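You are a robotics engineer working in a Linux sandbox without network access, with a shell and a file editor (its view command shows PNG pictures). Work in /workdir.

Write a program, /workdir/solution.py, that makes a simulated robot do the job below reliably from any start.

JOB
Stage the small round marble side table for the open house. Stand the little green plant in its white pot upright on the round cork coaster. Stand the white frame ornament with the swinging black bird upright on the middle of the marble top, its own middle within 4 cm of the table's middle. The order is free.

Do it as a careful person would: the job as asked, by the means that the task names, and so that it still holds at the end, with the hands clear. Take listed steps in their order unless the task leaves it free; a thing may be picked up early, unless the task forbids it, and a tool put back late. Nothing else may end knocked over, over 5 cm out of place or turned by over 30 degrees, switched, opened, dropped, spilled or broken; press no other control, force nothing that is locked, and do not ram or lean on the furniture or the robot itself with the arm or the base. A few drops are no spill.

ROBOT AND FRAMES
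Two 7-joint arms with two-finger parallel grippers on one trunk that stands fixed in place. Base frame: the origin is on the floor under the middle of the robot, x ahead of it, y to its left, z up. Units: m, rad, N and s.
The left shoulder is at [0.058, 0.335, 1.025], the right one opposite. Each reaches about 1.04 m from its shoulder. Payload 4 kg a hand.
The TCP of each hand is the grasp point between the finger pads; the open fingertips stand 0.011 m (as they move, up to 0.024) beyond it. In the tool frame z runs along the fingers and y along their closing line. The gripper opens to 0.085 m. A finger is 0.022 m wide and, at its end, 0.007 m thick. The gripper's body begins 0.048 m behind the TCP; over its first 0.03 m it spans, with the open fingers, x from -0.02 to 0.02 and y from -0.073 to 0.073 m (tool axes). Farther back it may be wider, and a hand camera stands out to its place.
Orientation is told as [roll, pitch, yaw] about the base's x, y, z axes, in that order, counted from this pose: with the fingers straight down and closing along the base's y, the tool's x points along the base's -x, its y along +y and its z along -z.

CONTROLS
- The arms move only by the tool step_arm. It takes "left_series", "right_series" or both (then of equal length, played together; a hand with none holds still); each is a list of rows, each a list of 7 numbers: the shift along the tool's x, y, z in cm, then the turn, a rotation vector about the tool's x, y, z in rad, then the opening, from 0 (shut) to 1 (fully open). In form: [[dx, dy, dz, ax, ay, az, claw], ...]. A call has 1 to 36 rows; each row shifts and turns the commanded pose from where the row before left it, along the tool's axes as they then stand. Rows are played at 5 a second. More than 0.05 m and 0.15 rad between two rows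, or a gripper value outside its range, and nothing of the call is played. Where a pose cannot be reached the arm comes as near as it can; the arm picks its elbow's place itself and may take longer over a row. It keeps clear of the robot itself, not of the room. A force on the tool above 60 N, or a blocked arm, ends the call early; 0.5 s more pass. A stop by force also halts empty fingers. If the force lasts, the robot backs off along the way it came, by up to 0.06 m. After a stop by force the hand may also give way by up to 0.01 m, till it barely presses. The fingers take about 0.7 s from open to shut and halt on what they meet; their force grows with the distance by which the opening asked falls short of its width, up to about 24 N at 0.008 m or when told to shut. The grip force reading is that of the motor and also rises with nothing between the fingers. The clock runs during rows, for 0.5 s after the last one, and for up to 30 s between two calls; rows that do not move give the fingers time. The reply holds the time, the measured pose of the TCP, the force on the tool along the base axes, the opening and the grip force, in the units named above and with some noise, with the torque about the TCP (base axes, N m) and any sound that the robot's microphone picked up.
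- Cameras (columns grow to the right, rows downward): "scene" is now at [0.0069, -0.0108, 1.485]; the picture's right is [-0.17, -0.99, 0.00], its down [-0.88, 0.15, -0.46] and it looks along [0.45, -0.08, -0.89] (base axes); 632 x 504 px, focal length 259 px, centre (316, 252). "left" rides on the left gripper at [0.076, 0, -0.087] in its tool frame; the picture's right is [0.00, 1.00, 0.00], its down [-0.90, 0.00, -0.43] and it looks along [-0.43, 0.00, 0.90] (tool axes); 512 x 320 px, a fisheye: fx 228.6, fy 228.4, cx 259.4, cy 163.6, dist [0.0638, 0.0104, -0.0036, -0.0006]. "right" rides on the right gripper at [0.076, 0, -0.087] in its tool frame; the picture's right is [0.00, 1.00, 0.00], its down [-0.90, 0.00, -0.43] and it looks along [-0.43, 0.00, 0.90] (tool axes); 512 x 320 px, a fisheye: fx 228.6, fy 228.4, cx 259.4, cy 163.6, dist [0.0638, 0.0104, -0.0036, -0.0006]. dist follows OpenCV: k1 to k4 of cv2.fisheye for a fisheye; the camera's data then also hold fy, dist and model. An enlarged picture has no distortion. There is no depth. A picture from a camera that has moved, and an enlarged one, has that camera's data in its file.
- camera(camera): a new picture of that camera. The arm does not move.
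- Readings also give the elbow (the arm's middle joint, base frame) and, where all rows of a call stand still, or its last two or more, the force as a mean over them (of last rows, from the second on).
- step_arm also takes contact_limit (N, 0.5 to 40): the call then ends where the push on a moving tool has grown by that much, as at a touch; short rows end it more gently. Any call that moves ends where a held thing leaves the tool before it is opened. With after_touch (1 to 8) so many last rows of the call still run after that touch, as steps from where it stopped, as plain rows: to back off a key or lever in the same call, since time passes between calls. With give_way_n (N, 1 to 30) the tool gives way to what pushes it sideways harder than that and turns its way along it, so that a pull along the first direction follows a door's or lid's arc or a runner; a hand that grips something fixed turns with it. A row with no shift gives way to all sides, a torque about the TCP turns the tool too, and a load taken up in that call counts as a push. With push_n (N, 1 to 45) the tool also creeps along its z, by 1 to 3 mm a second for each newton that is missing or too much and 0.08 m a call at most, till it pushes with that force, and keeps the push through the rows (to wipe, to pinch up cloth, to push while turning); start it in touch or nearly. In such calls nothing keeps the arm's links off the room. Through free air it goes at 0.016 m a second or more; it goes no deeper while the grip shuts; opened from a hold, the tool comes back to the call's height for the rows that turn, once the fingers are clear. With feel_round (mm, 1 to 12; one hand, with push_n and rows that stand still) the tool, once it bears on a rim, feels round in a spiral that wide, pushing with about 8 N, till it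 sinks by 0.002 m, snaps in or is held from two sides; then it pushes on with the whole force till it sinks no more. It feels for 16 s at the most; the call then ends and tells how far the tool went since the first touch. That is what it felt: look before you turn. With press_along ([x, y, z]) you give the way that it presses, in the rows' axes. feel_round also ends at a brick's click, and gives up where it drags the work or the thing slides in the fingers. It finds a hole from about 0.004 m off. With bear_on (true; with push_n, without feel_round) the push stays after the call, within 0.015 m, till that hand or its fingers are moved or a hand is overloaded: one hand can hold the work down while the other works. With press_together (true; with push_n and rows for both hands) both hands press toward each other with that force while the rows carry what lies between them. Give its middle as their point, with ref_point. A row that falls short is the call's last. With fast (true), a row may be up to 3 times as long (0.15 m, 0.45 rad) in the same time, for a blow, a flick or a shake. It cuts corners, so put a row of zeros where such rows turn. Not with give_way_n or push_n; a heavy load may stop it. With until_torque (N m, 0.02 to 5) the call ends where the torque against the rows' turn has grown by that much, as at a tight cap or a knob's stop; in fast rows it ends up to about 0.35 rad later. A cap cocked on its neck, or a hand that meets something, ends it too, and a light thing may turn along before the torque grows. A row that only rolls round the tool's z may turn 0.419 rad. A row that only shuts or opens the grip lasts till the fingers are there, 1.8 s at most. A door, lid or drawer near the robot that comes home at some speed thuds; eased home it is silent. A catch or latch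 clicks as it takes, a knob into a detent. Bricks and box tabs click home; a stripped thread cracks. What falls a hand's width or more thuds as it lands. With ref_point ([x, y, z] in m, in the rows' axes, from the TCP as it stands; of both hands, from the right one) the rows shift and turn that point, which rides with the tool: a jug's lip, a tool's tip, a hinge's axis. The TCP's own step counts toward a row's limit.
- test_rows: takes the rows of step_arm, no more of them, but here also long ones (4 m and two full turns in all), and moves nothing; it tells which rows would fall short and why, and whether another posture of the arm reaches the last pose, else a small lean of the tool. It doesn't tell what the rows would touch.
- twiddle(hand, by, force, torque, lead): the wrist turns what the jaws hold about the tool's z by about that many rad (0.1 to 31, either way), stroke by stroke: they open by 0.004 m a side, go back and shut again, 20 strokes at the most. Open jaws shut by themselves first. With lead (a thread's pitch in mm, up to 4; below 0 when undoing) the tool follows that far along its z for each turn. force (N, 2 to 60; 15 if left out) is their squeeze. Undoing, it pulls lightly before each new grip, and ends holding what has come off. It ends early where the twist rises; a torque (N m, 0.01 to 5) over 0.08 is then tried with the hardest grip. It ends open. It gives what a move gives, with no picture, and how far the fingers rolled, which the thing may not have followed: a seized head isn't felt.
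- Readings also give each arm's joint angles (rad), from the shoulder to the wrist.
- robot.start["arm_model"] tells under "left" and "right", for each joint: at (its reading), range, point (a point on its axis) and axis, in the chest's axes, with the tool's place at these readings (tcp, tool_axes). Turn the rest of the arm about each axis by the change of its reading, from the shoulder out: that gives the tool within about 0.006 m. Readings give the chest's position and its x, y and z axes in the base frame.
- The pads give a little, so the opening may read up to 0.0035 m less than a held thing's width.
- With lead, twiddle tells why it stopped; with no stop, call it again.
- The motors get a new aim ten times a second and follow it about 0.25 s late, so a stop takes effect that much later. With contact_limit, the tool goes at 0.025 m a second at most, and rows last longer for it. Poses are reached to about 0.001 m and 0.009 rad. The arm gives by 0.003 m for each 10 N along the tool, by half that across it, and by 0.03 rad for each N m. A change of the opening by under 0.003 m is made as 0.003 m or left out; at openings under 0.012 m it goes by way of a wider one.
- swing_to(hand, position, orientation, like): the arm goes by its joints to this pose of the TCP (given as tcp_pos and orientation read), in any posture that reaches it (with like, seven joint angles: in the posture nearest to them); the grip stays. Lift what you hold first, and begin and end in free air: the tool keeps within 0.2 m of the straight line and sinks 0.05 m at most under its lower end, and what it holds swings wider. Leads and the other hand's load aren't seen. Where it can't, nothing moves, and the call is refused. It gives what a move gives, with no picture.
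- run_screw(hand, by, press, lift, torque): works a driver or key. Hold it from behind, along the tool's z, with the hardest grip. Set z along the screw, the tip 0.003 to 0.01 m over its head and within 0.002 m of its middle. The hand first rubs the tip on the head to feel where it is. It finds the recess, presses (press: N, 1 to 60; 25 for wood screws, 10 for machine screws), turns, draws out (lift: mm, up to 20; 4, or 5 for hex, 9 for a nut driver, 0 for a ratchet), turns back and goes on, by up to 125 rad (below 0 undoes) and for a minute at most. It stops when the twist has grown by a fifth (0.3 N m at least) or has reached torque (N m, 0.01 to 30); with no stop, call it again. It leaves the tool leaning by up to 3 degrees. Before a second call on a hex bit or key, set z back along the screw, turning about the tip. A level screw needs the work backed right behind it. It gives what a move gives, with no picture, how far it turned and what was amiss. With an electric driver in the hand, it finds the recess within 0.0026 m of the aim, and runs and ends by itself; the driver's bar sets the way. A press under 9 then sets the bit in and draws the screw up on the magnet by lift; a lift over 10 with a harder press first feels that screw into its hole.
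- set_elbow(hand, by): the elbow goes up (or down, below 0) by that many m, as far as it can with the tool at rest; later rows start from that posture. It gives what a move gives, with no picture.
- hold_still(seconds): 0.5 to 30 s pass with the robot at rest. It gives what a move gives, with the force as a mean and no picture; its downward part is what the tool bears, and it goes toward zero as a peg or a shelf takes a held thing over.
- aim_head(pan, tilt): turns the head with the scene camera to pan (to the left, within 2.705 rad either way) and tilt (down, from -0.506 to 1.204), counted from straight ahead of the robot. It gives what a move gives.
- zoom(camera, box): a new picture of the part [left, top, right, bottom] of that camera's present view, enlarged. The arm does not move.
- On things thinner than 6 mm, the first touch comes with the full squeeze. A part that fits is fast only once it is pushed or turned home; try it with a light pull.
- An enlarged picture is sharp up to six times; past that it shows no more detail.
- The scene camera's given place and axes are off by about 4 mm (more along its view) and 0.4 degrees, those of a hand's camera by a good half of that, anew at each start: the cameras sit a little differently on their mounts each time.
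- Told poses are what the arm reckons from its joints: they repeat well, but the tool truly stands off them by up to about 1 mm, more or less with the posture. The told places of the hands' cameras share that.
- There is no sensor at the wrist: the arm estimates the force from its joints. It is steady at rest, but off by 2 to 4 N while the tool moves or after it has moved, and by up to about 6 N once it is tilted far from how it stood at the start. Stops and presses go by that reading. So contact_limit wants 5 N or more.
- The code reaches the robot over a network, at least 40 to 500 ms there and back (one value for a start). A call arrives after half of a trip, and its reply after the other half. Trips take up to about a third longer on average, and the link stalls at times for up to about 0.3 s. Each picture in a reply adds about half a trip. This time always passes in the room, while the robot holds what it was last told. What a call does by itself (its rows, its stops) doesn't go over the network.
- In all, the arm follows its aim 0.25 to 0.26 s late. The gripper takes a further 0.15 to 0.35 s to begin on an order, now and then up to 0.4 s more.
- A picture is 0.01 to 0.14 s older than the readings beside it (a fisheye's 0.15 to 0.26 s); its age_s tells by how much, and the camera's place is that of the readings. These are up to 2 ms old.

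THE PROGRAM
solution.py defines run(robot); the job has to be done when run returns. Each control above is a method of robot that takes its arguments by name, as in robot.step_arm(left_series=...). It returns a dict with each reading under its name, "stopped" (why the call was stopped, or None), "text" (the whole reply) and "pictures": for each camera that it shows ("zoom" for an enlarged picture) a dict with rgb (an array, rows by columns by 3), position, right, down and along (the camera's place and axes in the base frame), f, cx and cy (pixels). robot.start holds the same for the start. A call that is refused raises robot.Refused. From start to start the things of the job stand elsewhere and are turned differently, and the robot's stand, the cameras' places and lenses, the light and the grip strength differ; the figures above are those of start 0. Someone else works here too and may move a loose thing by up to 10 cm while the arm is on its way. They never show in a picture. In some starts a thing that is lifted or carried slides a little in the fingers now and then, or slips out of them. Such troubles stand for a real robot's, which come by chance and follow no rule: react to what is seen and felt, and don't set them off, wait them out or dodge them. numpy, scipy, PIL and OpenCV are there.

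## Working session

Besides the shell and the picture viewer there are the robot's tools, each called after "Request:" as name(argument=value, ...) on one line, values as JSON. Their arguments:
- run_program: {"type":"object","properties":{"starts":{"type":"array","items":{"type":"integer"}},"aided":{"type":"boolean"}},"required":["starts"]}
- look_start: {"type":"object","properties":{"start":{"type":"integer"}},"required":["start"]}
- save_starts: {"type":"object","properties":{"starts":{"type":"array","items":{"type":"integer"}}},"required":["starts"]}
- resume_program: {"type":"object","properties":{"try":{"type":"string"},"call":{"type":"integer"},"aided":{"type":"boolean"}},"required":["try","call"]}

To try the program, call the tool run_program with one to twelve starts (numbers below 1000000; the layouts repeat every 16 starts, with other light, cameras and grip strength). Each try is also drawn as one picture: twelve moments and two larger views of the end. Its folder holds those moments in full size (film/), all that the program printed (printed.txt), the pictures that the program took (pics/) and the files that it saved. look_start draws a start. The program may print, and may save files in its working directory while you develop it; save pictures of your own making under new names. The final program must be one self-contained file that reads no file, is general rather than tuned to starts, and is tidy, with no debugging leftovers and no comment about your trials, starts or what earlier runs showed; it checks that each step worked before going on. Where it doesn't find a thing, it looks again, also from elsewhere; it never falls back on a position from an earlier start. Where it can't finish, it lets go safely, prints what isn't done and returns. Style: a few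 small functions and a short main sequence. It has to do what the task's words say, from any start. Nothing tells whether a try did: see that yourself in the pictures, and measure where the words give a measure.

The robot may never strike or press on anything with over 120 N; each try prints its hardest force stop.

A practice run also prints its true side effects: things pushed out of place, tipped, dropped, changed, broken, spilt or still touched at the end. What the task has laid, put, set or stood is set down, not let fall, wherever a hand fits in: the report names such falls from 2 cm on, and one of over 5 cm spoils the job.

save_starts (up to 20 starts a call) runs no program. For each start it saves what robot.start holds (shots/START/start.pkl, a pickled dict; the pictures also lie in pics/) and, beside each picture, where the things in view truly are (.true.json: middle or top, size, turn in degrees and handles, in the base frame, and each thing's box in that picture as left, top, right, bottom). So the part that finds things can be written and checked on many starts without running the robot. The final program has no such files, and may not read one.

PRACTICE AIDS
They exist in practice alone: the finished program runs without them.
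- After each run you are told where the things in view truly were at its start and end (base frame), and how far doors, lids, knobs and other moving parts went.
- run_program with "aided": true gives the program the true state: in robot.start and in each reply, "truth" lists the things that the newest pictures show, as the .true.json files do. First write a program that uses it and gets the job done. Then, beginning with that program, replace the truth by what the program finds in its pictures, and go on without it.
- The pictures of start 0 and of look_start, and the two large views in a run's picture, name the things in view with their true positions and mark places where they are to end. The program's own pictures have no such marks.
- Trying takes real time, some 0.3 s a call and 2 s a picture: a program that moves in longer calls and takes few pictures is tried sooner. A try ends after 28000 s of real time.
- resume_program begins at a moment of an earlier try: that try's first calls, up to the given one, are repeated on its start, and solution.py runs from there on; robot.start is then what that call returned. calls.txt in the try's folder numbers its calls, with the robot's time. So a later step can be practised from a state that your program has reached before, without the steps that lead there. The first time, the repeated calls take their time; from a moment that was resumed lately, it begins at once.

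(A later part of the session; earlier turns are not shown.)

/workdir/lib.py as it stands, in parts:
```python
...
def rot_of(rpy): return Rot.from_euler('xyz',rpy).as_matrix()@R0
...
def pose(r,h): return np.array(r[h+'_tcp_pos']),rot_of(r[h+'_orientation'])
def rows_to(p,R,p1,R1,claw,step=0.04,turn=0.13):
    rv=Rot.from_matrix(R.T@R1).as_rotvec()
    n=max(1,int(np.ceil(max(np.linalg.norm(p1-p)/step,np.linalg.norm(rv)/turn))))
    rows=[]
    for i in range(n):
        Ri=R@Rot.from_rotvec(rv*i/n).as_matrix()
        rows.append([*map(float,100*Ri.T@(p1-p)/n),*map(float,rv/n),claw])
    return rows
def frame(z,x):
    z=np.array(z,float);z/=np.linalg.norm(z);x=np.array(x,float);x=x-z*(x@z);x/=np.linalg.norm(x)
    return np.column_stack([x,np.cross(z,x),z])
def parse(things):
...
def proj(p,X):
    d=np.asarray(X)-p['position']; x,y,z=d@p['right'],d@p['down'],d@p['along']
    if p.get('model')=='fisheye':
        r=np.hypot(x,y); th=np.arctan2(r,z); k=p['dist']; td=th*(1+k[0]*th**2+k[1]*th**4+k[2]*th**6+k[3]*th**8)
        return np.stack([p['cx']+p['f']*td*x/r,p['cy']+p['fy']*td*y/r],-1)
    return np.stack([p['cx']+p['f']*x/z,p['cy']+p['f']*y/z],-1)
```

View /workdir/m.png

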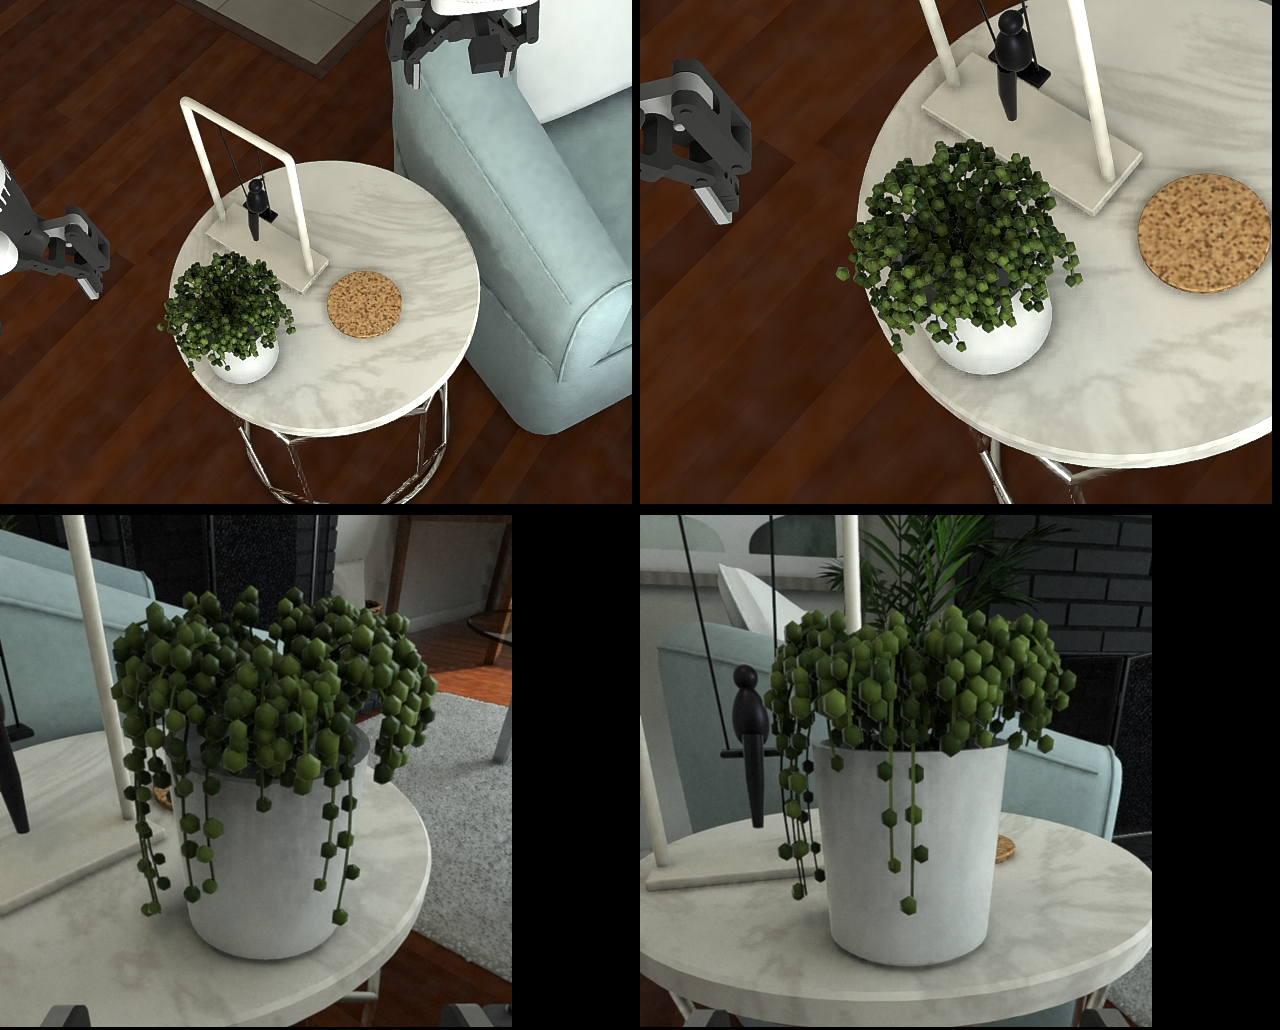

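```bash
cd /workdir; cat > dv.py <<'E'
import json,numpy as np,cv2
from lib import *
def load(f):
    f=f.replace('.png','')
    p={k:(np.array(v) if isinstance(v,list) else v) for k,v in json.load(open(f+'.json')).items()}
    p['rgb']=cv2.imread(f+'.png')[:,:,::-1].copy(); return p
def circ(c,r,n=120):
    a=np.linspace(0,2*np.pi,n); return np.array(c)+r*np.stack([np.cos(a),np.sin(a),0*a],1)
def draw(im,p,X,col,s=1):
    uv=(proj(p,X)+.5)*s-.5
    cv2.polylines(im,[np.round(uv*16).astype(np.int32)],False,col,1,cv2.LINE_AA,4)
def big(p,s): return cv2.resize(p['rgb'][:,:,::-1],None,fx=s,fy=s,interpolation=cv2.INTER_CUBIC)
E
python3 -c "
from dv import *
o=[]
for n in ['009','013']:
    p=load(f'runs/003_start0/pics/{n}_zoom'); im=big(p,2); im=cv2.convertScaleAbs(im,alpha=1.5)
    draw(im,p,circ([.486,.114,.533],.044),(0,0,255),2)
    draw(im,p,circ([.486,.114,.63],.048),(255,0,0),2)
    draw(im,p,circ([.569,-.007,.53],.21),(255,0,255),2)
    o.append(im)
cv2.imwrite('m.png',np.hstack(o))"
```

```text
(no output)
```

View /workdir/m.png

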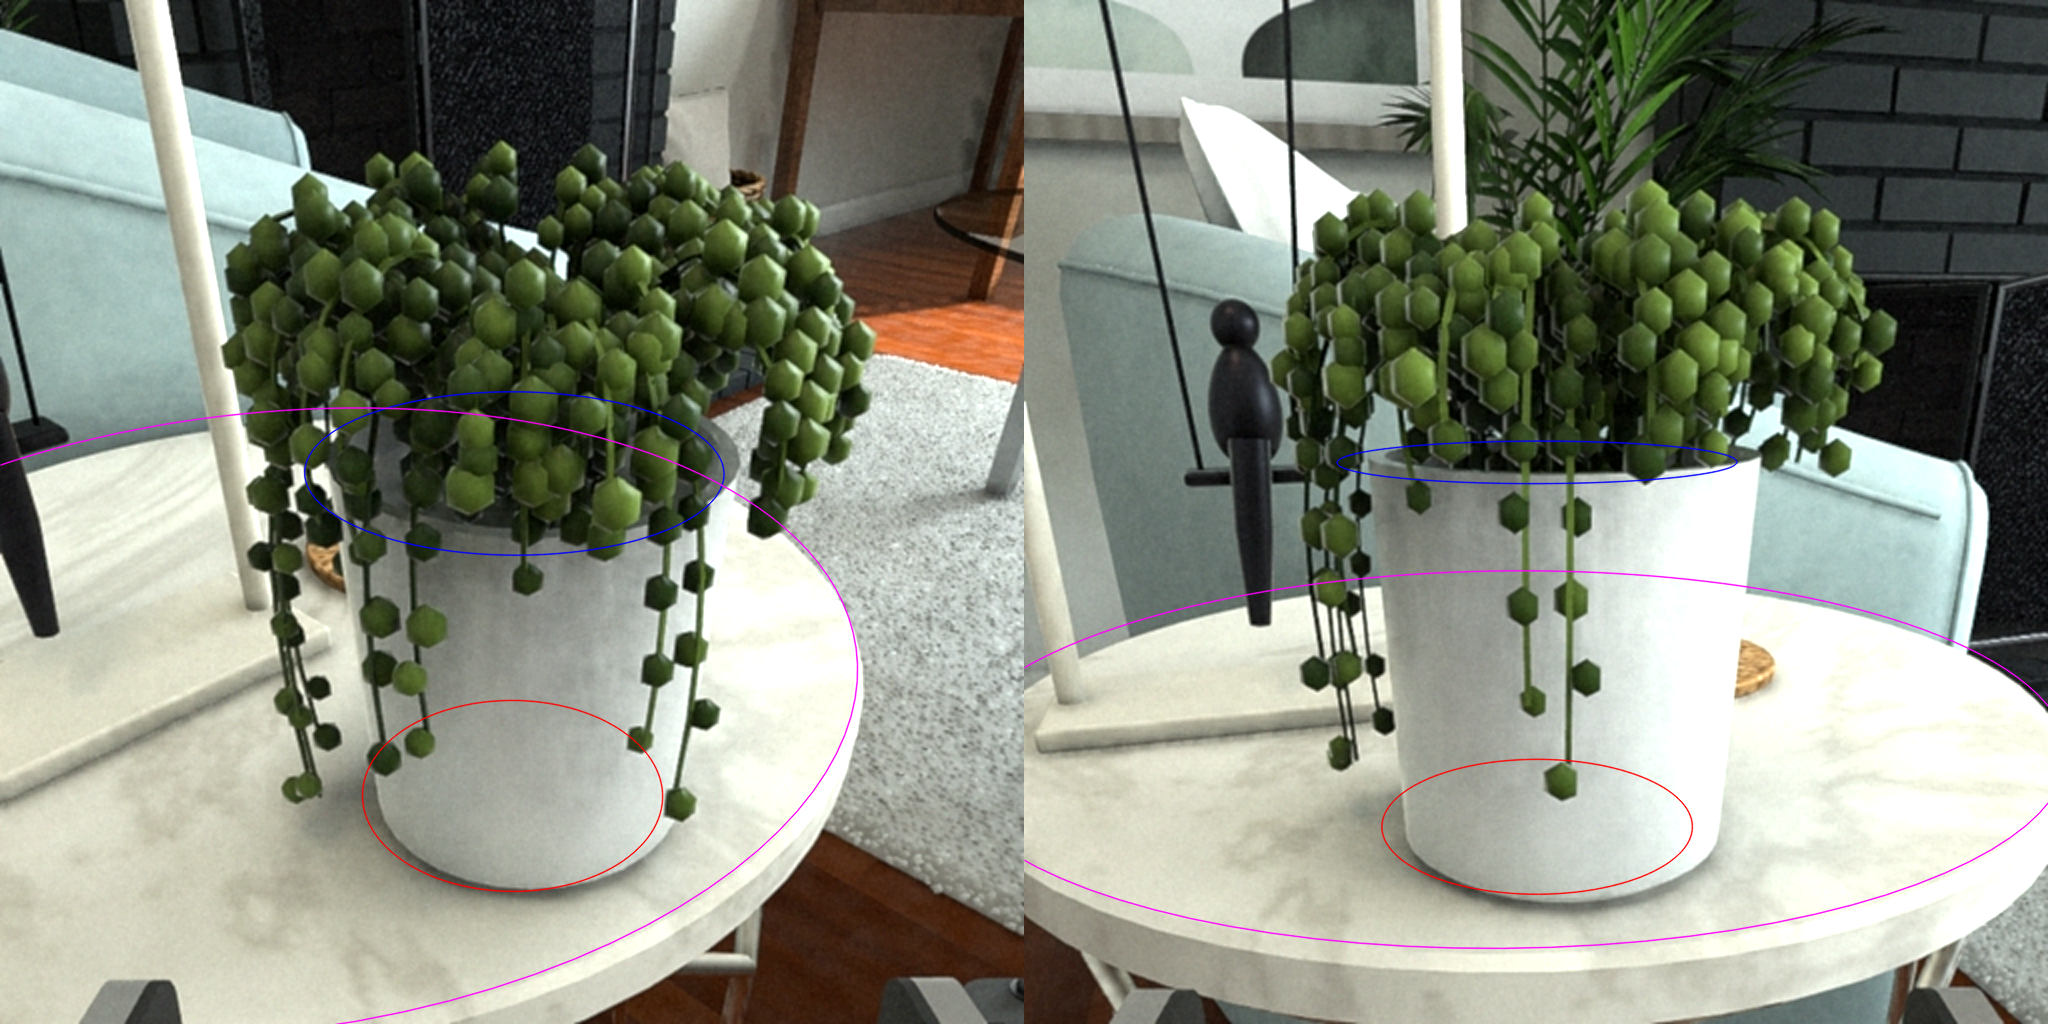

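```bash
cd /workdir; cat lib.py > solution.py; cat >> solution.py <<'E'
def run(robot):
    r=robot.start
    def show(tag,h='left'):
        t=parse(r['truth']['things'] if isinstance(r.get('truth'),dict) else r.get('truth',[]))
        print(tag,r['time_s'],r[h+'_tcp_pos'],r[h+'_contact_force'],r[h+'_wrist_torque'],r[h+'_gripper_width'],r[h+'_grasp_force'],r['stopped'],t.get('plant_t'))
    def go(h,p1,R1,claw,step=.04,**k):
        nonlocal r
        p,R=pose(r,h); rows=rows_to(p,R,np.array(p1),R1,claw,step)
        r=robot.step_arm(**{h+'_series':rows},**k); show('go')
    def look():
        nonlocal r
        r2=robot.zoom(camera='scene',box=[215,195,325,283]); robot.camera(camera='left')
    C=np.array([.481,.108,0])
    R=rot_of([0,0,0])
    go('left',C+[0,0,.80],R,0)
    look()
    go('left',C+[0,0,.73],R,0)
    go('left',C+[0,0,.60],R,0,step=.005,contact_limit=5); print(r['text'])
    look()
    go('left',C+[0,0,.75],R,0)
    go('left',C+[0,.045,.73],R,0.5)
    go('left',C+[0,.045,.61],R,0.5,step=.005,contact_limit=5); print(r['text'])
    look()
E
```

```text
(no output)
```

Request:
run_program(starts=[0], aided=true)

```text
start 0: the program ran to its end; ended at 11 s after 12 calls; force stops 0; side effects: succulent is still touched; picture: runs/004_start0/film.png
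truly, at the start (base frame, m): potted succulent middle [0.486, 0.114, 0.605], turned -45.0 degrees; coaster top [0.527, -0.054, 0.536], turned 35.0 degrees; swing ornament middle [0.637, 0.064, 0.659], turned 46.0 degrees; marble side table top [0.569, -0.007, 0.53], turned -45.0 degrees; bird swing middle [0.638, 0.064, 0.634], turned to -1.9 degrees (shut -70.0, open 70.0); coaster middle [0.527, -0.054, 0.533], turned 35.0 degrees; marble side table middle [0.569, -0.007, 0.265], turned -45.0 degrees
truly, at the end (base frame, m): potted succulent middle [0.511, 0.097, 0.605], turned -47.0 degrees; coaster top [0.527, -0.054, 0.536], turned 35.0 degrees; swing ornament middle [0.637, 0.064, 0.659], turned 46.0 degrees; marble side table top [0.569, -0.007, 0.53], turned -45.0 degrees; bird swing middle [0.638, 0.064, 0.634], turned to -1.9 degrees (shut -70.0, open 70.0); coaster middle [0.527, -0.054, 0.533], turned 35.0 degrees; marble side table middle [0.569, -0.007, 0.265], turned -45.0 degrees
truly, parts that move: bird swing turns from -70 (shut) to 70 (open) degrees: -1.9 at the start, -1.9 to -1.9 on the way, -1.9 at the end
0.6017, -0.1767, 0.8626]
right_orientation: [0.0, 0.0, -0.002]
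right_contact_force: [-0.6, -1.0, 0.3]
right_wrist_torque: [0.2, -0.1, 0.03]
right_gripper_width: 0.0851
right_grasp_force: 0.0
right_joint angles: [-0.073, 0.876, -0.691, 1.314, 0.565, 1.148, 2.471]
right_elbow: [0.379, -0.3599, 1.2981]
left joints allow a turn about the tool's z of: [1.396, -6.283]
chest position: [0.0, -0.0, 1.0249]
chest axes: [[1.0, 0.0, 0.0], [0.0, 1.0, 0.0], [0.0, 0.0, 1.0]]
head pan, tilt: [-0.171, 1.098]
stopped in row 7 (left hand): the force on the tool changed by as much as was asked; the commanded pose now lies on the row's line, as far along as the tool got
go 7.0 [0.4813, 0.1083, 0.75] [1.4, -0.7, 0.5] [0.07, 0.21, 0.14] 0.0 18.9 None {'name': 'potted succulent', 'centre': [0.511, 0.097, 0.605], 'size': [0.136, 0.134, 0.15], 'yaw': -47.0, 'tilt': 0, 'foot_top_z': [0.53, 0.68]}
go 8.5 [0.4804, 0.1527, 0.7299] [1.0, 1.7, 0.6] [-0.26, 0.08, 0.26] 0.0428 0.0 None {'name': 'potted succulent', 'centre': [0.511, 0.097, 0.605], 'size': [0.136, 0.134, 0.15], 'yaw': -47.0, 'tilt': 0, 'foot_top_z': [0.53, 0.68]}
go 10.7 [0.4807, 0.1531, 0.7023] [2.8, 1.7, 2.6] [-0.13, 0.51, 0.09] 0.0428 0.1 stopped in row 8 (left hand): the force on the tool changed by as much as was asked; the commanded pose now lies on the row's line, as far along as the tool got {'name': 'potted succulent', 'centre': [0.511, 0.097, 0.605], 'size': [0.136, 0.134, 0.15], 'yaw': -47.0, 'tilt': 0, 'foot_top_z': [0.53, 0.68]}
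time_s: 10.7
left_tcp_pos: [0.4807, 0.1531, 0.7023]
left_orientation: [0.004, -0.002, 0.002]
left_contact_force: [2.8, 1.7, 2.6]
left_wrist_torque: [-0.13, 0.51, 0.09]
left_gripper_width: 0.0428
left_grasp_force: 0.1
left_joint angles: [0.089, 0.946, -0.476, 1.815, 0.761, 0.576, 2.082]
left_elbow: [0.399, 0.3058, 1.273]
right_tcp_pos: [0.6017, -0.1767, 0.8627]
right_orientation: [0.0, 0.0, -0.002]
right_contact_force: [-1.0, -0.9, 0.2]
right_wrist_torque: [0.17, -0.16, 0.07]
right_gripper_width: 0.0851
right_grasp_force: 0.0
right_joint angles: [-0.073, 0.876, -0.691, 1.314, 0.565, 1.148, 2.471]
right_elbow: [0.379, -0.36, 1.298]
left joints allow a turn about the tool's z of: [1.222, -6.283]
chest position: [0.0, -0.0, 1.0249]
chest axes: [[1.0, 0.0, 0.0001], [0.0, 1.0, 0.0], [-0.0001, 0.0, 1.0]]
head pan, tilt: [-0.171, 1.098]
stopped in row 8 (left hand): the force on the tool changed by as much as was asked; the commanded pose now lies on the row's line, as far along as the tool got
```

```bash
cd /workdir; grep ^go runs/004_start0/printed.txt | cut -c1-330;  python3 -c "
from PIL import Image
import glob
fs=sorted(glob.glob('runs/004_start0/pics/*zoom*.png'))
W=Image.new('RGB',(1900,830))
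for i,f in enumerate(fs): im=Image.open(f); W.paste(im,(i*633,0))
fs=sorted(glob.glob('runs/004_start0/pics/*left*.png'))[1:]
for i,f in enumerate(fs): im=Image.open(f); W.paste(im,(i*633,506))
W.save('m.png')"
```

```text
go 1.6 [0.4808, 0.1073, 0.8] [0.7, 0.6, 1.3] [-0.23, 0.1, 0.27] 0.0 18.5 None {'name': 'potted succulent', 'centre': [0.486, 0.114, 0.605], 'size': [0.136, 0.134, 0.15], 'yaw': -45.0, 'tilt': 0, 'foot_top_z': [0.53, 0.68]}
go 3.2 [0.4804, 0.1088, 0.7295] [1.8, -1.0, 0.4] [0.24, 0.35, 0.16] 0.0 18.4 None {'name': 'potted succulent', 'centre': [0.487, 0.113, 0.605], 'size': [0.136, 0.134, 0.15], 'yaw': -45.0, 'tilt': 0, 'foot_top_z': [0.53, 0.68]}
go 5.3 [0.481, 0.1082, 0.704] [0.4, 0.6, 2.1] [-0.17, 0.13, 0.09] 0.0 19.3 stopped in row 7 (left hand): the force on the tool changed by as much as was asked; the commanded pose now lies on the row's line, as far along as the tool got {'name': 'potted succulent', 'centre': [0.511, 0.097, 0.605], 'size': [0.136, 0.134, 0.15], 'y
go 7.0 [0.4813, 0.1083, 0.75] [1.4, -0.7, 0.5] [0.07, 0.21, 0.14] 0.0 18.9 None {'name': 'potted succulent', 'centre': [0.511, 0.097, 0.605], 'size': [0.136, 0.134, 0.15], 'yaw': -47.0, 'tilt': 0, 'foot_top_z': [0.53, 0.68]}
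go 8.5 [0.4804, 0.1527, 0.7299] [1.0, 1.7, 0.6] [-0.26, 0.08, 0.26] 0.0428 0.0 None {'name': 'potted succulent', 'centre': [0.511, 0.097, 0.605], 'size': [0.136, 0.134, 0.15], 'yaw': -47.0, 'tilt': 0, 'foot_top_z': [0.53, 0.68]}
go 10.7 [0.4807, 0.1531, 0.7023] [2.8, 1.7, 2.6] [-0.13, 0.51, 0.09] 0.0428 0.1 stopped in row 8 (left hand): the force on the tool changed by as much as was asked; the commanded pose now lies on the row's line, as far along as the tool got {'name': 'potted succulent', 'centre': [0.511, 0.097, 0.605], 'size': [0.136, 0.134, 0.15
```

View /workdir/m.png

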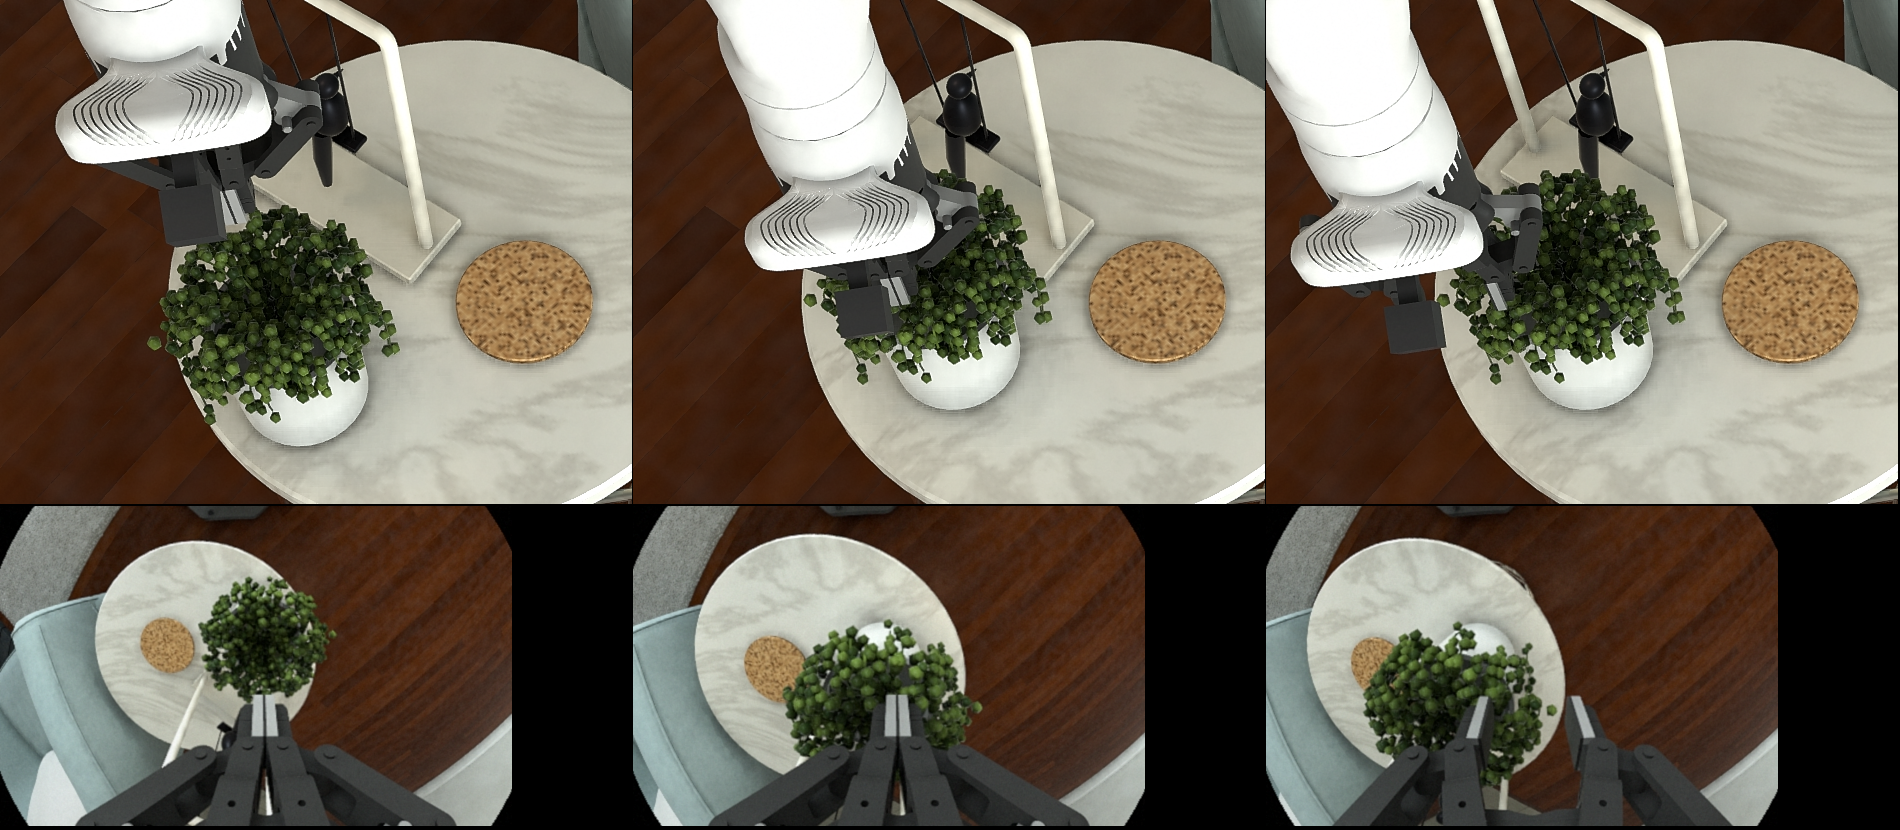

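```bash
cd /workdir; cat lib.py > solution.py; cat >> solution.py <<'E'
def run(robot):
    r=robot.start
    def T(): return parse(r['truth']['things'] if isinstance(r.get('truth'),dict) else r.get('truth',[]))
    def show(tag,h='left'):
        t=T()['plant_t']
        print(tag,r['time_s'],r[h+'_tcp_pos'],r[h+'_contact_force'],r[h+'_gripper_width'],(r['stopped'] or '')[:20],t['centre'],t['yaw'],t['tilt'], 'rel',(np.array(r[h+'_tcp_pos'])-t['centre']).round(4))
    def go(h,p1,R1,claw,step=.04,**k):
        nonlocal r
        p,R=pose(r,h); rows=rows_to(p,R,np.array(p1),R1,claw,step)
        r=robot.step_arm(**{h+'_series':rows},**k)
    C=np.array([.481,.108,0])
    R=rot_of([0,0,0])
    go('left',C+[0,0,.73],R,0)
    r=robot.hold_still(seconds=3); show('wait')
    for d in [(0,0),(0,.02),(0,.04),(0,.05),(0,.06),(0,.07),(0,.08),(-.04,0),(-.05,0),(-.06,0),(-.07,0),(-.08,0),(-.09,0)]:
        C=T()['plant']*[1,1,0]+[*d,0]
        go('left',C+[0,0,.715],R,0)
        go('left',C+[0,0,.64],R,0,step=.003,contact_limit=5); show(f'probe {d}')
        go('left',C+[0,0,.715],R,0)
    R=frame([0,-1,0],[0,0,1])
    go('left',T()['plant']*[1,1,0]+[0,.16,.75],R,0)
    for z in [.585,.60,.615,.63,.645,.66]:
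        C=T()['plant']*[1,1,0]
        go('left',C+[0,.12,z],R,0)
        for y in np.arange(.10,.04,-.003):
            go('left',C+[0,y,z],R,0)
            if np.linalg.norm(T()['plant'][:2]-C[:2])>.0025: break
        show(f'side {z}')
        go('left',C+[0,.12,z],R,0)
E
```

```text
(no output)
```

Request:
run_program(starts=[0], aided=true)

```text
start 0: the program ran to its end; ended at 140 s after 112 calls; force stops 0; side effects: none; picture: runs/005_start0/film.png
truly, at the start (base frame, m): potted succulent middle [0.486, 0.114, 0.605], turned -45.0 degrees; coaster top [0.527, -0.054, 0.536], turned 35.0 degrees; swing ornament middle [0.637, 0.064, 0.659], turned 46.0 degrees; marble side table top [0.569, -0.007, 0.53], turned -45.0 degrees; bird swing middle [0.638, 0.064, 0.634], turned to -1.9 degrees (shut -70.0, open 70.0); coaster middle [0.527, -0.054, 0.533], turned 35.0 degrees; marble side table middle [0.569, -0.007, 0.265], turned -45.0 degrees
truly, at the end (base frame, m): potted succulent middle [0.484, 0.14, 0.605], turned -45.0 degrees; coaster top [0.527, -0.054, 0.536], turned 35.0 degrees; swing ornament middle [0.637, 0.064, 0.659], turned 46.0 degrees; marble side table top [0.569, -0.007, 0.53], turned -45.0 degrees; bird swing middle [0.638, 0.064, 0.634], turned to -1.9 degrees (shut -70.0, open 70.0); marble side table middle [0.569, -0.007, 0.265], turned -45.0 degrees; coaster middle [0.527, -0.054, 0.533], turned 35.0 degrees
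truly, parts that move: bird swing turns from -70 (shut) to 70 (open) degrees: -1.9 at the start, -1.9 to -1.9 on the way, -1.9 at the end
.0004  0.      0.0989]
probe (0, 0.02) 12.0 [0.4861, 0.1338, 0.7041] [-0.6, -0.9, 1.7] 0.0 stopped in row 6 (le [0.486, 0.114, 0.605] -45.0 0 rel [0.0001 0.0198 0.0991]
probe (0, 0.04) 15.6 [0.4861, 0.1544, 0.704] [0.9, -0.2, 2.0] 0.0 stopped in row 6 (le [0.486, 0.114, 0.605] -45.0 0 rel [0.0001 0.0404 0.099 ]
probe (0, 0.05) 19.5 [0.4857, 0.1642, 0.6981] [0.4, 0.1, 1.2] 0.0 stopped in row 8 (le [0.486, 0.114, 0.605] -45.0 0 rel [-0.0003  0.0502  0.0931]
probe (0, 0.06) 24.6 [0.4859, 0.1743, 0.6816] [1.9, -0.8, 1.3] 0.0 stopped in row 14 (l [0.486, 0.114, 0.605] -45.0 0 rel [-0.0001  0.0603  0.0766]
probe (0, 0.07) 29.9 [0.4868, 0.1842, 0.6791] [1.2, -0.3, -0.4] 0.0 stopped in row 14 (l [0.486, 0.114, 0.605] -45.0 0 rel [0.0008 0.0702 0.0741]
probe (0, 0.08) 37.4 [0.4863, 0.194, 0.6491] [0.8, 0.4, 1.2] 0.0 stopped in row 25 (l [0.486, 0.114, 0.605] -45.0 0 rel [0.0003 0.08   0.0441]
probe (-0.04, 0) 41.6 [0.4466, 0.1135, 0.7039] [1.5, 0.0, 0.6] 0.0 stopped in row 6 (le [0.486, 0.114, 0.605] -45.0 0 rel [-0.0394 -0.0005  0.0989]
probe (-0.05, 0) 45.4 [0.4355, 0.1144, 0.7038] [1.5, -1.1, 0.5] 0.0 stopped in row 6 (le [0.486, 0.114, 0.605] -45.0 0 rel [-0.0505  0.0004  0.0988]
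probe (-0.06, 0) 48.9 [0.4257, 0.1127, 0.7035] [0.6, -1.2, 0.9] 0.0 stopped in row 5 (le [0.486, 0.114, 0.605] -45.0 0 rel [-0.0603 -0.0013  0.0985]
probe (-0.07, 0) 53.9 [0.4167, 0.1139, 0.6831] [2.0, 0.3, 0.5] 0.0 stopped in row 13 (l [0.486, 0.114, 0.605] -45.0 0 rel [-0.0693 -0.0001  0.0781]
probe (-0.08, 0) 61.5 [0.4055, 0.1136, 0.6452] [0.4, -0.1, -0.3] 0.0 stopped in row 26 (l [0.486, 0.114, 0.605] -46.0 0 rel [-0.0805 -0.0004  0.0402]
probe (-0.09, 0) 69.5 [0.396, 0.1143, 0.6397] [1.0, -1.3, -0.3] 0.0  [0.486, 0.114, 0.605] -46.0 0 rel [-0.09    0.0003  0.0347]
side 0.585 88.9 [0.4849, 0.1745, 0.5853] [3.6, -0.7, 1.7] 0.0  [0.485, 0.108, 0.605] -45.0 0 rel [-0.0001  0.0665 -0.0197]
side 0.6 103.0 [0.4846, 0.168, 0.6006] [3.4, -0.1, 0.4] 0.0  [0.485, 0.101, 0.605] -45.0 0 rel [-0.0004  0.067  -0.0044]
side 0.615 116.5 [0.4852, 0.1639, 0.6153] [4.0, 1.2, -0.1] 0.0  [0.485, 0.097, 0.605] -45.0 0 rel [0.0002 0.0669 0.0103]
side 0.63 125.5 [0.4847, 0.175, 0.6296] [2.9, 0.5, 1.0] 0.0  [0.485, 0.091, 0.605] -44.0 0 rel [-0.0003  0.084   0.0246]
side 0.645 134.5 [0.4843, 0.1702, 0.6446] [3.9, 0.2, -0.5] 0.0  [0.486, 0.087, 0.605] -43.0 1 rel [-0.0017  0.0832  0.0396]
side 0.66 139.0 [0.4867, 0.2273, 0.6606] [4.9, -0.1, -0.1] 0.0  [0.484, 0.14, 0.605] -45.0 0 rel [0.0027 0.0873 0.0556]
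```

```bash
cd /workdir; cat lib.py > solution.py; cat >> solution.py <<'E'
def run(robot):
    r=robot.start
    def T(): return parse(r['truth']['things'] if isinstance(r.get('truth'),dict) else r.get('truth',[]))
    def show(tag,h='left'):
        t=T()['plant_t']
        print(tag,r['time_s'],r[h+'_tcp_pos'],r[h+'_contact_force'],r[h+'_wrist_torque'],r[h+'_gripper_width'],r[h+'_grasp_force'],(r['stopped'] or '')[:60],t['centre'],t['yaw'],t['tilt'], 'rel',(np.array(r[h+'_tcp_pos'])-t['centre']).round(4))
    def go(h,p1,R1,claw,step=.04,**k):
        nonlocal r
        p,R=pose(r,h); rows=rows_to(p,R,np.array(p1),R1,claw,step)
        r=robot.step_arm(**{h+'_series':rows},**k)
    for el,claw in [(0,0),(0,.88),(20,0)]:
        e=np.radians(el)
        R=frame([0,-np.cos(e),-np.sin(e)],[0,0,1])
        C=T()['plant']*[1,1,0]+[-.004,-.004,0]
        if el==0 and claw==0: go('left',C+[0,.16,.75],R,1)
        go('left',C+[0,.1,.595],R,1)
        C=T()['plant']*[1,1,0]+[-.004,-.004,0]
        go('left',C+[0,.05,.595],R,1); show('near')
        go('left',C+[0,.026,.595],R,1,step=.004); show('in')
        robot.camera(camera='left')
        r=robot.step_arm(left_series=[[0]*6+[claw]]*3); show('shut')
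        go('left',C+[0,.026,.615],R,claw,step=.005); show('up')
        r=robot.hold_still(seconds=3); show('held')
        robot.camera(camera='left')
        go('left',C+[-.05,.026,.615],R,claw,step=.03); show('carry')
        go('left',C+[0,.026,.615],R,claw,step=.03); show('carry')
        go('left',C+[0,.026,.595],R,claw,step=.005); show('down')
        r=robot.step_arm(left_series=[[0]*6+[1]]*3); show('open')
        go('left',C+[0,.1,.595],R,1); show('back')
E
```

```text
(no output)
```

Request:
run_program(starts=[0], aided=true)

```text
start 0: the program ran to its end; ended at 62 s after 40 calls; force stops 0; side effects: none; picture: runs/006_start0/film.png
truly, at the start (base frame, m): potted succulent middle [0.486, 0.114, 0.605], turned -45.0 degrees; coaster top [0.527, -0.054, 0.536], turned 35.0 degrees; swing ornament middle [0.637, 0.064, 0.659], turned 46.0 degrees; marble side table top [0.569, -0.007, 0.53], turned -45.0 degrees; bird swing middle [0.638, 0.064, 0.634], turned to -1.9 degrees (shut -70.0, open 70.0); coaster middle [0.527, -0.054, 0.533], turned 35.0 degrees; marble side table middle [0.569, -0.007, 0.265], turned -45.0 degrees
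truly, at the end (base frame, m): potted succulent middle [0.478, 0.079, 0.605], turned -47.0 degrees; coaster top [0.527, -0.054, 0.536], turned 35.0 degrees; swing ornament middle [0.637, 0.064, 0.659], turned 46.0 degrees; marble side table top [0.569, -0.007, 0.53], turned -45.0 degrees; bird swing middle [0.638, 0.064, 0.634], turned to -1.9 degrees (shut -70.0, open 70.0); marble side table middle [0.569, -0.007, 0.265], turned -45.0 degrees; coaster middle [0.527, -0.054, 0.533], turned 35.0 degrees
truly, parts that move: bird swing turns from -70 (shut) to 70 (open) degrees: -1.9 at the start, -1.9 to -1.9 on the way, -1.9 at the end
, -1.1, -4.7] [-0.06, -0.71, -0.13] 0.0832 23.2  [0.481, 0.093, 0.624] -49.0 3 rel [-0.0011  0.0278 -0.0093]
held 36.9 [0.4789, 0.1208, 0.6149] [4.0, -2.2, -4.5] [-0.15, -0.7, -0.18] 0.0832 23.2  [0.48, 0.093, 0.624] -49.0 2 rel [-0.0011  0.0278 -0.0091]
carry 38.2 [0.431, 0.1203, 0.6155] [2.9, -3.3, -0.7] [-0.06, -0.69, 0.09] 0.0745 3.1 stopped in row 2 (left hand): the held thing left the tool;  [0.433, 0.08, 0.613] -43.0 13 rel [-0.002   0.0403  0.0025]
carry 39.3 [0.4792, 0.1213, 0.6161] [2.4, -1.8, 0.6] [-0.21, -0.71, 0.02] 0.0749 3.6  [0.48, 0.081, 0.613] -44.0 13 rel [-0.0008  0.0403  0.0031]
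down 40.9 [0.4806, 0.121, 0.5957] [1.7, -0.3, 2.5] [-0.27, -0.67, -0.01] 0.0749 3.6  [0.481, 0.083, 0.605] -45.0 0 rel [-0.0004  0.038  -0.0093]
open 43.0 [0.4805, 0.121, 0.5956] [3.0, -2.3, -0.6] [-0.26, -0.73, 0.04] 0.0851 0.1  [0.481, 0.083, 0.605] -45.0 0 rel [-0.0005  0.038  -0.0094]
back 44.1 [0.4802, 0.1956, 0.5936] [3.8, -2.7, -1.3] [-0.3, -0.76, -0.18] 0.0851 0.0  [0.481, 0.083, 0.605] -45.0 0 rel [-0.0008  0.1126 -0.0114]
near 46.6 [0.4771, 0.1292, 0.5954] [2.2, -0.9, 0.2] [-0.14, -0.48, -0.01] 0.0851 0.1  [0.481, 0.083, 0.605] -45.0 0 rel [-0.0039  0.0462 -0.0096]
in 48.6 [0.4774, 0.1049, 0.5948] [4.6, 0.7, 1.5] [0.02, -0.57, 0.05] 0.0851 0.1  [0.479, 0.078, 0.605] -50.0 0 rel [-0.0016  0.0269 -0.0102]
shut 50.6 [0.4773, 0.1052, 0.5943] [4.0, 1.0, 2.8] [0.0, -0.36, 0.0] 0.0851 24.1  [0.478, 0.078, 0.605] -50.0 0 rel [-0.0007  0.0272 -0.0107]
up 52.2 [0.4773, 0.1047, 0.6151] [3.5, -0.8, -4.6] [-0.03, -0.43, -0.08] 0.0847 23.7  [0.478, 0.077, 0.625] -50.0 2 rel [-0.0007  0.0277 -0.0099]
held 55.9 [0.4771, 0.1046, 0.6148] [3.6, -0.9, -4.6] [-0.04, -0.43, -0.09] 0.0847 23.8  [0.478, 0.077, 0.625] -50.0 2 rel [-0.0009  0.0276 -0.0102]
carry 57.3 [0.427, 0.1048, 0.6149] [2.1, -0.1, -4.8] [-0.21, -0.51, 0.17] 0.0847 23.3  [0.428, 0.077, 0.625] -50.0 1 rel [-0.001   0.0278 -0.0101]
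carry 58.4 [0.4762, 0.1053, 0.6153] [4.0, -0.7, -5.4] [-0.13, -0.41, -0.11] 0.0847 24.1  [0.477, 0.078, 0.626] -50.0 2 rel [-0.0008  0.0273 -0.0107]
down 60.0 [0.4774, 0.1047, 0.5956] [3.5, -0.8, -3.1] [-0.21, -0.21, -0.08] 0.0847 24.4  [0.479, 0.077, 0.606] -50.0 1 rel [-0.0016  0.0277 -0.0104]
open 61.3 [0.4779, 0.1052, 0.5948] [4.0, -0.1, -0.2] [-0.02, -0.48, 0.0] 0.0851 0.2  [0.479, 0.078, 0.605] -50.0 0 rel [-0.0011  0.0272 -0.0102]
back 62.4 [0.4761, 0.1792, 0.5956] [2.7, -1.6, 0.2] [-0.08, -0.51, 0.07] 0.0851 0.0  [0.478, 0.079, 0.605] -47.0 0 rel [-0.0019  0.1002 -0.0094]
```

```bash
cd /workdir; cat runs/006_start0/printed.txt
```

```text
near 6.8 [0.4821, 0.1598, 0.5943] [3.9, 0.1, -0.1] [-0.18, -0.65, -0.06] 0.0851 0.2  [0.486, 0.114, 0.605] -45.0 0 rel [-0.0039  0.0458 -0.0107]
in 8.6 [0.4822, 0.1358, 0.5955] [3.1, 1.2, -0.5] [-0.32, -0.75, 0.27] 0.0851 0.1  [0.484, 0.11, 0.605] -48.0 0 rel [-0.0018  0.0258 -0.0095]
shut 11.1 [0.4825, 0.1362, 0.5956] [1.6, 0.3, -0.3] [-0.16, -0.66, 0.29] 0.0844 23.6  [0.484, 0.11, 0.605] -48.0 0 rel [-0.0015  0.0262 -0.0094]
up 12.6 [0.482, 0.1357, 0.6147] [3.5, -0.6, -2.4] [0.2, -0.65, -0.14] 0.0832 20.9  [0.483, 0.108, 0.623] -49.0 4 rel [-0.001   0.0277 -0.0083]
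held 16.3 [0.4819, 0.1355, 0.6144] [3.5, -0.6, -2.5] [0.21, -0.66, -0.13] 0.0832 21.5  [0.483, 0.108, 0.622] -49.0 4 rel [-0.0011  0.0275 -0.0076]
carry 17.6 [0.4321, 0.1369, 0.6161] [2.1, 1.0, -0.8] [-0.34, -0.87, 0.19] 0.0844 0.8  [0.433, 0.111, 0.608] -48.0 4 rel [-0.0009  0.0259  0.0081]
carry 18.8 [0.4818, 0.1345, 0.615] [1.5, -0.8, -1.6] [-0.62, -0.64, 0.05] 0.0832 22.1  [0.483, 0.107, 0.607] -50.0 3 rel [-0.0012  0.0275  0.008 ]
down 21.3 [0.4831, 0.1375, 0.5952] [3.2, -2.0, 1.6] [-0.04, -0.81, 0.09] 0.0749 22.6 stopped in row 5 (left hand): the held thing left the tool;  [0.484, 0.099, 0.605] -44.0 0 rel [-0.0009  0.0385 -0.0098]
open 22.9 [0.4831, 0.1375, 0.5952] [2.5, -2.4, 1.1] [0.04, -0.86, 0.03] 0.0851 0.0  [0.484, 0.099, 0.605] -44.0 0 rel [-0.0009  0.0385 -0.0098]
back 24.8 [0.4816, 0.2095, 0.5949] [2.7, -2.1, 0.5] [-0.2, -0.76, 0.19] 0.0851 0.0  [0.484, 0.099, 0.605] -44.0 0 rel [-0.0024  0.1105 -0.0101]
near 27.5 [0.4796, 0.1448, 0.595] [4.4, -0.5, -0.2] [-0.24, -0.76, -0.14] 0.0851 0.0  [0.484, 0.099, 0.605] -44.0 0 rel [-0.0044  0.0458 -0.01  ]
in 29.3 [0.4808, 0.1212, 0.595] [4.2, -1.1, -0.6] [-0.36, -0.67, 0.03] 0.0851 0.8  [0.483, 0.095, 0.605] -49.0 0 rel [-0.0022  0.0262 -0.01  ]
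shut 31.6 [0.4809, 0.1216, 0.5949] [2.9, -1.2, -0.6] [-0.29, -0.67, 0.03] 0.0836 23.4  [0.482, 0.094, 0.605] -49.0 0 rel [-0.0011  0.0276 -0.0101]
up 33.2 [0.4799, 0.1208, 0.6147] [3.6, -1.1, -4.7] [-0.06, -0.71, -0.13] 0.0832 23.2  [0.481, 0.093, 0.624] -49.0 3 rel [-0.0011  0.0278 -0.0093]
held 36.9 [0.4789, 0.1208, 0.6149] [4.0, -2.2, -4.5] [-0.15, -0.7, -0.18] 0.0832 23.2  [0.48, 0.093, 0.624] -49.0 2 rel [-0.0011  0.0278 -0.0091]
carry 38.2 [0.431, 0.1203, 0.6155] [2.9, -3.3, -0.7] [-0.06, -0.69, 0.09] 0.0745 3.1 stopped in row 2 (left hand): the held thing left the tool;  [0.433, 0.08, 0.613] -43.0 13 rel [-0.002   0.0403  0.0025]
carry 39.3 [0.4792, 0.1213, 0.6161] [2.4, -1.8, 0.6] [-0.21, -0.71, 0.02] 0.0749 3.6  [0.48, 0.081, 0.613] -44.0 13 rel [-0.0008  0.0403  0.0031]
down 40.9 [0.4806, 0.121, 0.5957] [1.7, -0.3, 2.5] [-0.27, -0.67, -0.01] 0.0749 3.6  [0.481, 0.083, 0.605] -45.0 0 rel [-0.0004  0.038  -0.0093]
open 43.0 [0.4805, 0.121, 0.5956] [3.0, -2.3, -0.6] [-0.26, -0.73, 0.04] 0.0851 0.1  [0.481, 0.083, 0.605] -45.0 0 rel [-0.0005  0.038  -0.0094]
back 44.1 [0.4802, 0.1956, 0.5936] [3.8, -2.7, -1.3] [-0.3, -0.76, -0.18] 0.0851 0.0  [0.481, 0.083, 0.605] -45.0 0 rel [-0.0008  0.1126 -0.0114]
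near 46.6 [0.4771, 0.1292, 0.5954] [2.2, -0.9, 0.2] [-0.14, -0.48, -0.01] 0.0851 0.1  [0.481, 0.083, 0.605] -45.0 0 rel [-0.0039  0.0462 -0.0096]
in 48.6 [0.4774, 0.1049, 0.5948] [4.6, 0.7, 1.5] [0.02, -0.57, 0.05] 0.0851 0.1  [0.479, 0.078, 0.605] -50.0 0 rel [-0.0016  0.0269 -0.0102]
shut 50.6 [0.4773, 0.1052, 0.5943] [4.0, 1.0, 2.8] [0.0, -0.36, 0.0] 0.0851 24.1  [0.478, 0.078, 0.605] -50.0 0 rel [-0.0007  0.0272 -0.0107]
up 52.2 [0.4773, 0.1047, 0.6151] [3.5, -0.8, -4.6] [-0.03, -0.43, -0.08] 0.0847 23.7  [0.478, 0.077, 0.625] -50.0 2 rel [-0.0007  0.0277 -0.0099]
held 55.9 [0.4771, 0.1046, 0.6148] [3.6, -0.9, -4.6] [-0.04, -0.43, -0.09] 0.0847 23.8  [0.478, 0.077, 0.625] -50.0 2 rel [-0.0009  0.0276 -0.0102]
carry 57.3 [0.427, 0.1048, 0.6149] [2.1, -0.1, -4.8] [-0.21, -0.51, 0.17] 0.0847 23.3  [0.428, 0.077, 0.625] -50.0 1 rel [-0.001   0.0278 -0.0101]
carry 58.4 [0.4762, 0.1053, 0.6153] [4.0, -0.7, -5.4] [-0.13, -0.41, -0.11] 0.0847 24.1  [0.477, 0.078, 0.626] -50.0 2 rel [-0.0008  0.0273 -0.0107]
down 60.0 [0.4774, 0.1047, 0.5956] [3.5, -0.8, -3.1] [-0.21, -0.21, -0.08] 0.0847 24.4  [0.479, 0.077, 0.606] -50.0 1 rel [-0.0016  0.0277 -0.0104]
open 61.3 [0.4779, 0.1052, 0.5948] [4.0, -0.1, -0.2] [-0.02, -0.48, 0.0] 0.0851 0.2  [0.479, 0.078, 0.605] -50.0 0 rel [-0.0011  0.0272 -0.0102]
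back 62.4 [0.4761, 0.1792, 0.5956] [2.7, -1.6, 0.2] [-0.08, -0.51, 0.07] 0.0851 0.0  [0.478, 0.079, 0.605] -47.0 0 rel [-0.0019  0.1002 -0.0094]
```

```bash
cd /workdir; cat lib.py > solution.py; cat >> solution.py <<'E'
def run(robot):
    r=robot.start
    def T(): return parse(r['truth']['things'] if isinstance(r.get('truth'),dict) else r.get('truth',[]))
    def pot():
        t=T()['plant_t']; a=np.radians(t['yaw'])
        return np.array([t['centre'][0]+.0057*np.sin(a),t['centre'][1]-.0057*np.cos(a),0])
    def show(tag,h='left'):
        t=T()['plant_t']; q=pot()-np.array(r[h+'_tcp_pos'])
        print(f"{tag:6s} t={r['time_s']:5.1f} fz={r[h+'_contact_force'][2]:5.1f} w={r[h+'_gripper_width']:.4f} F={r[h+'_grasp_force']:4.1f} ahead={q@d:.4f} side={q@np.array([-d[1],d[0],0]):.4f} z={t['centre'][2]-.605:.3f} tilt={t['tilt']} yaw={t['yaw']}",(r['stopped'] or '')[:70])
    def go(h,p1,R1,claw,step=.04,**k):
        nonlocal r
        p,R=pose(r,h); rows=rows_to(p,R,np.array(p1),R1,claw,step)
        r=robot.step_arm(**{h+'_series':rows},**k)
    a=np.radians(-55); d=np.array([np.cos(a),np.sin(a),0]); Z=np.array([0,0,1.])
    first=True
    for el,z in [(20,.595),(10,.595),(25,.58),(15,.605),(20,.57)]:
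        print('== pitch',el,'z',z)
        e=np.radians(el); claw=.85
        R=frame(d*np.cos(e)-Z*np.sin(e),Z)
        if first: go('left',pot()-.16*d+.8*Z,R,1); first=False
        go('left',pot()-.11*d+z*Z,R,1)
        go('left',pot()-.06*d+z*Z,R,1)
        G=pot()-.028*d+z*Z
        go('left',G,R,1,step=.005); show('in')
        r=robot.step_arm(left_series=[[0]*6+[claw]]*2); show('shut')
        go('left',G+.014*Z,R,claw,step=.004); show('up')
        for k in range(2):
            go('left',G+.014*Z+[-.03,-.03,0],R,claw,step=.012); show('carry')
            go('left',G+.014*Z,R,claw,step=.012); show('carry')
        go('left',G,R,claw,step=.004); show('down')
        r=robot.step_arm(left_series=[[0]*6+[1]]*2)
        go('left',G-.08*d,R,1); show('back')
E
```

```text
(no output)
```

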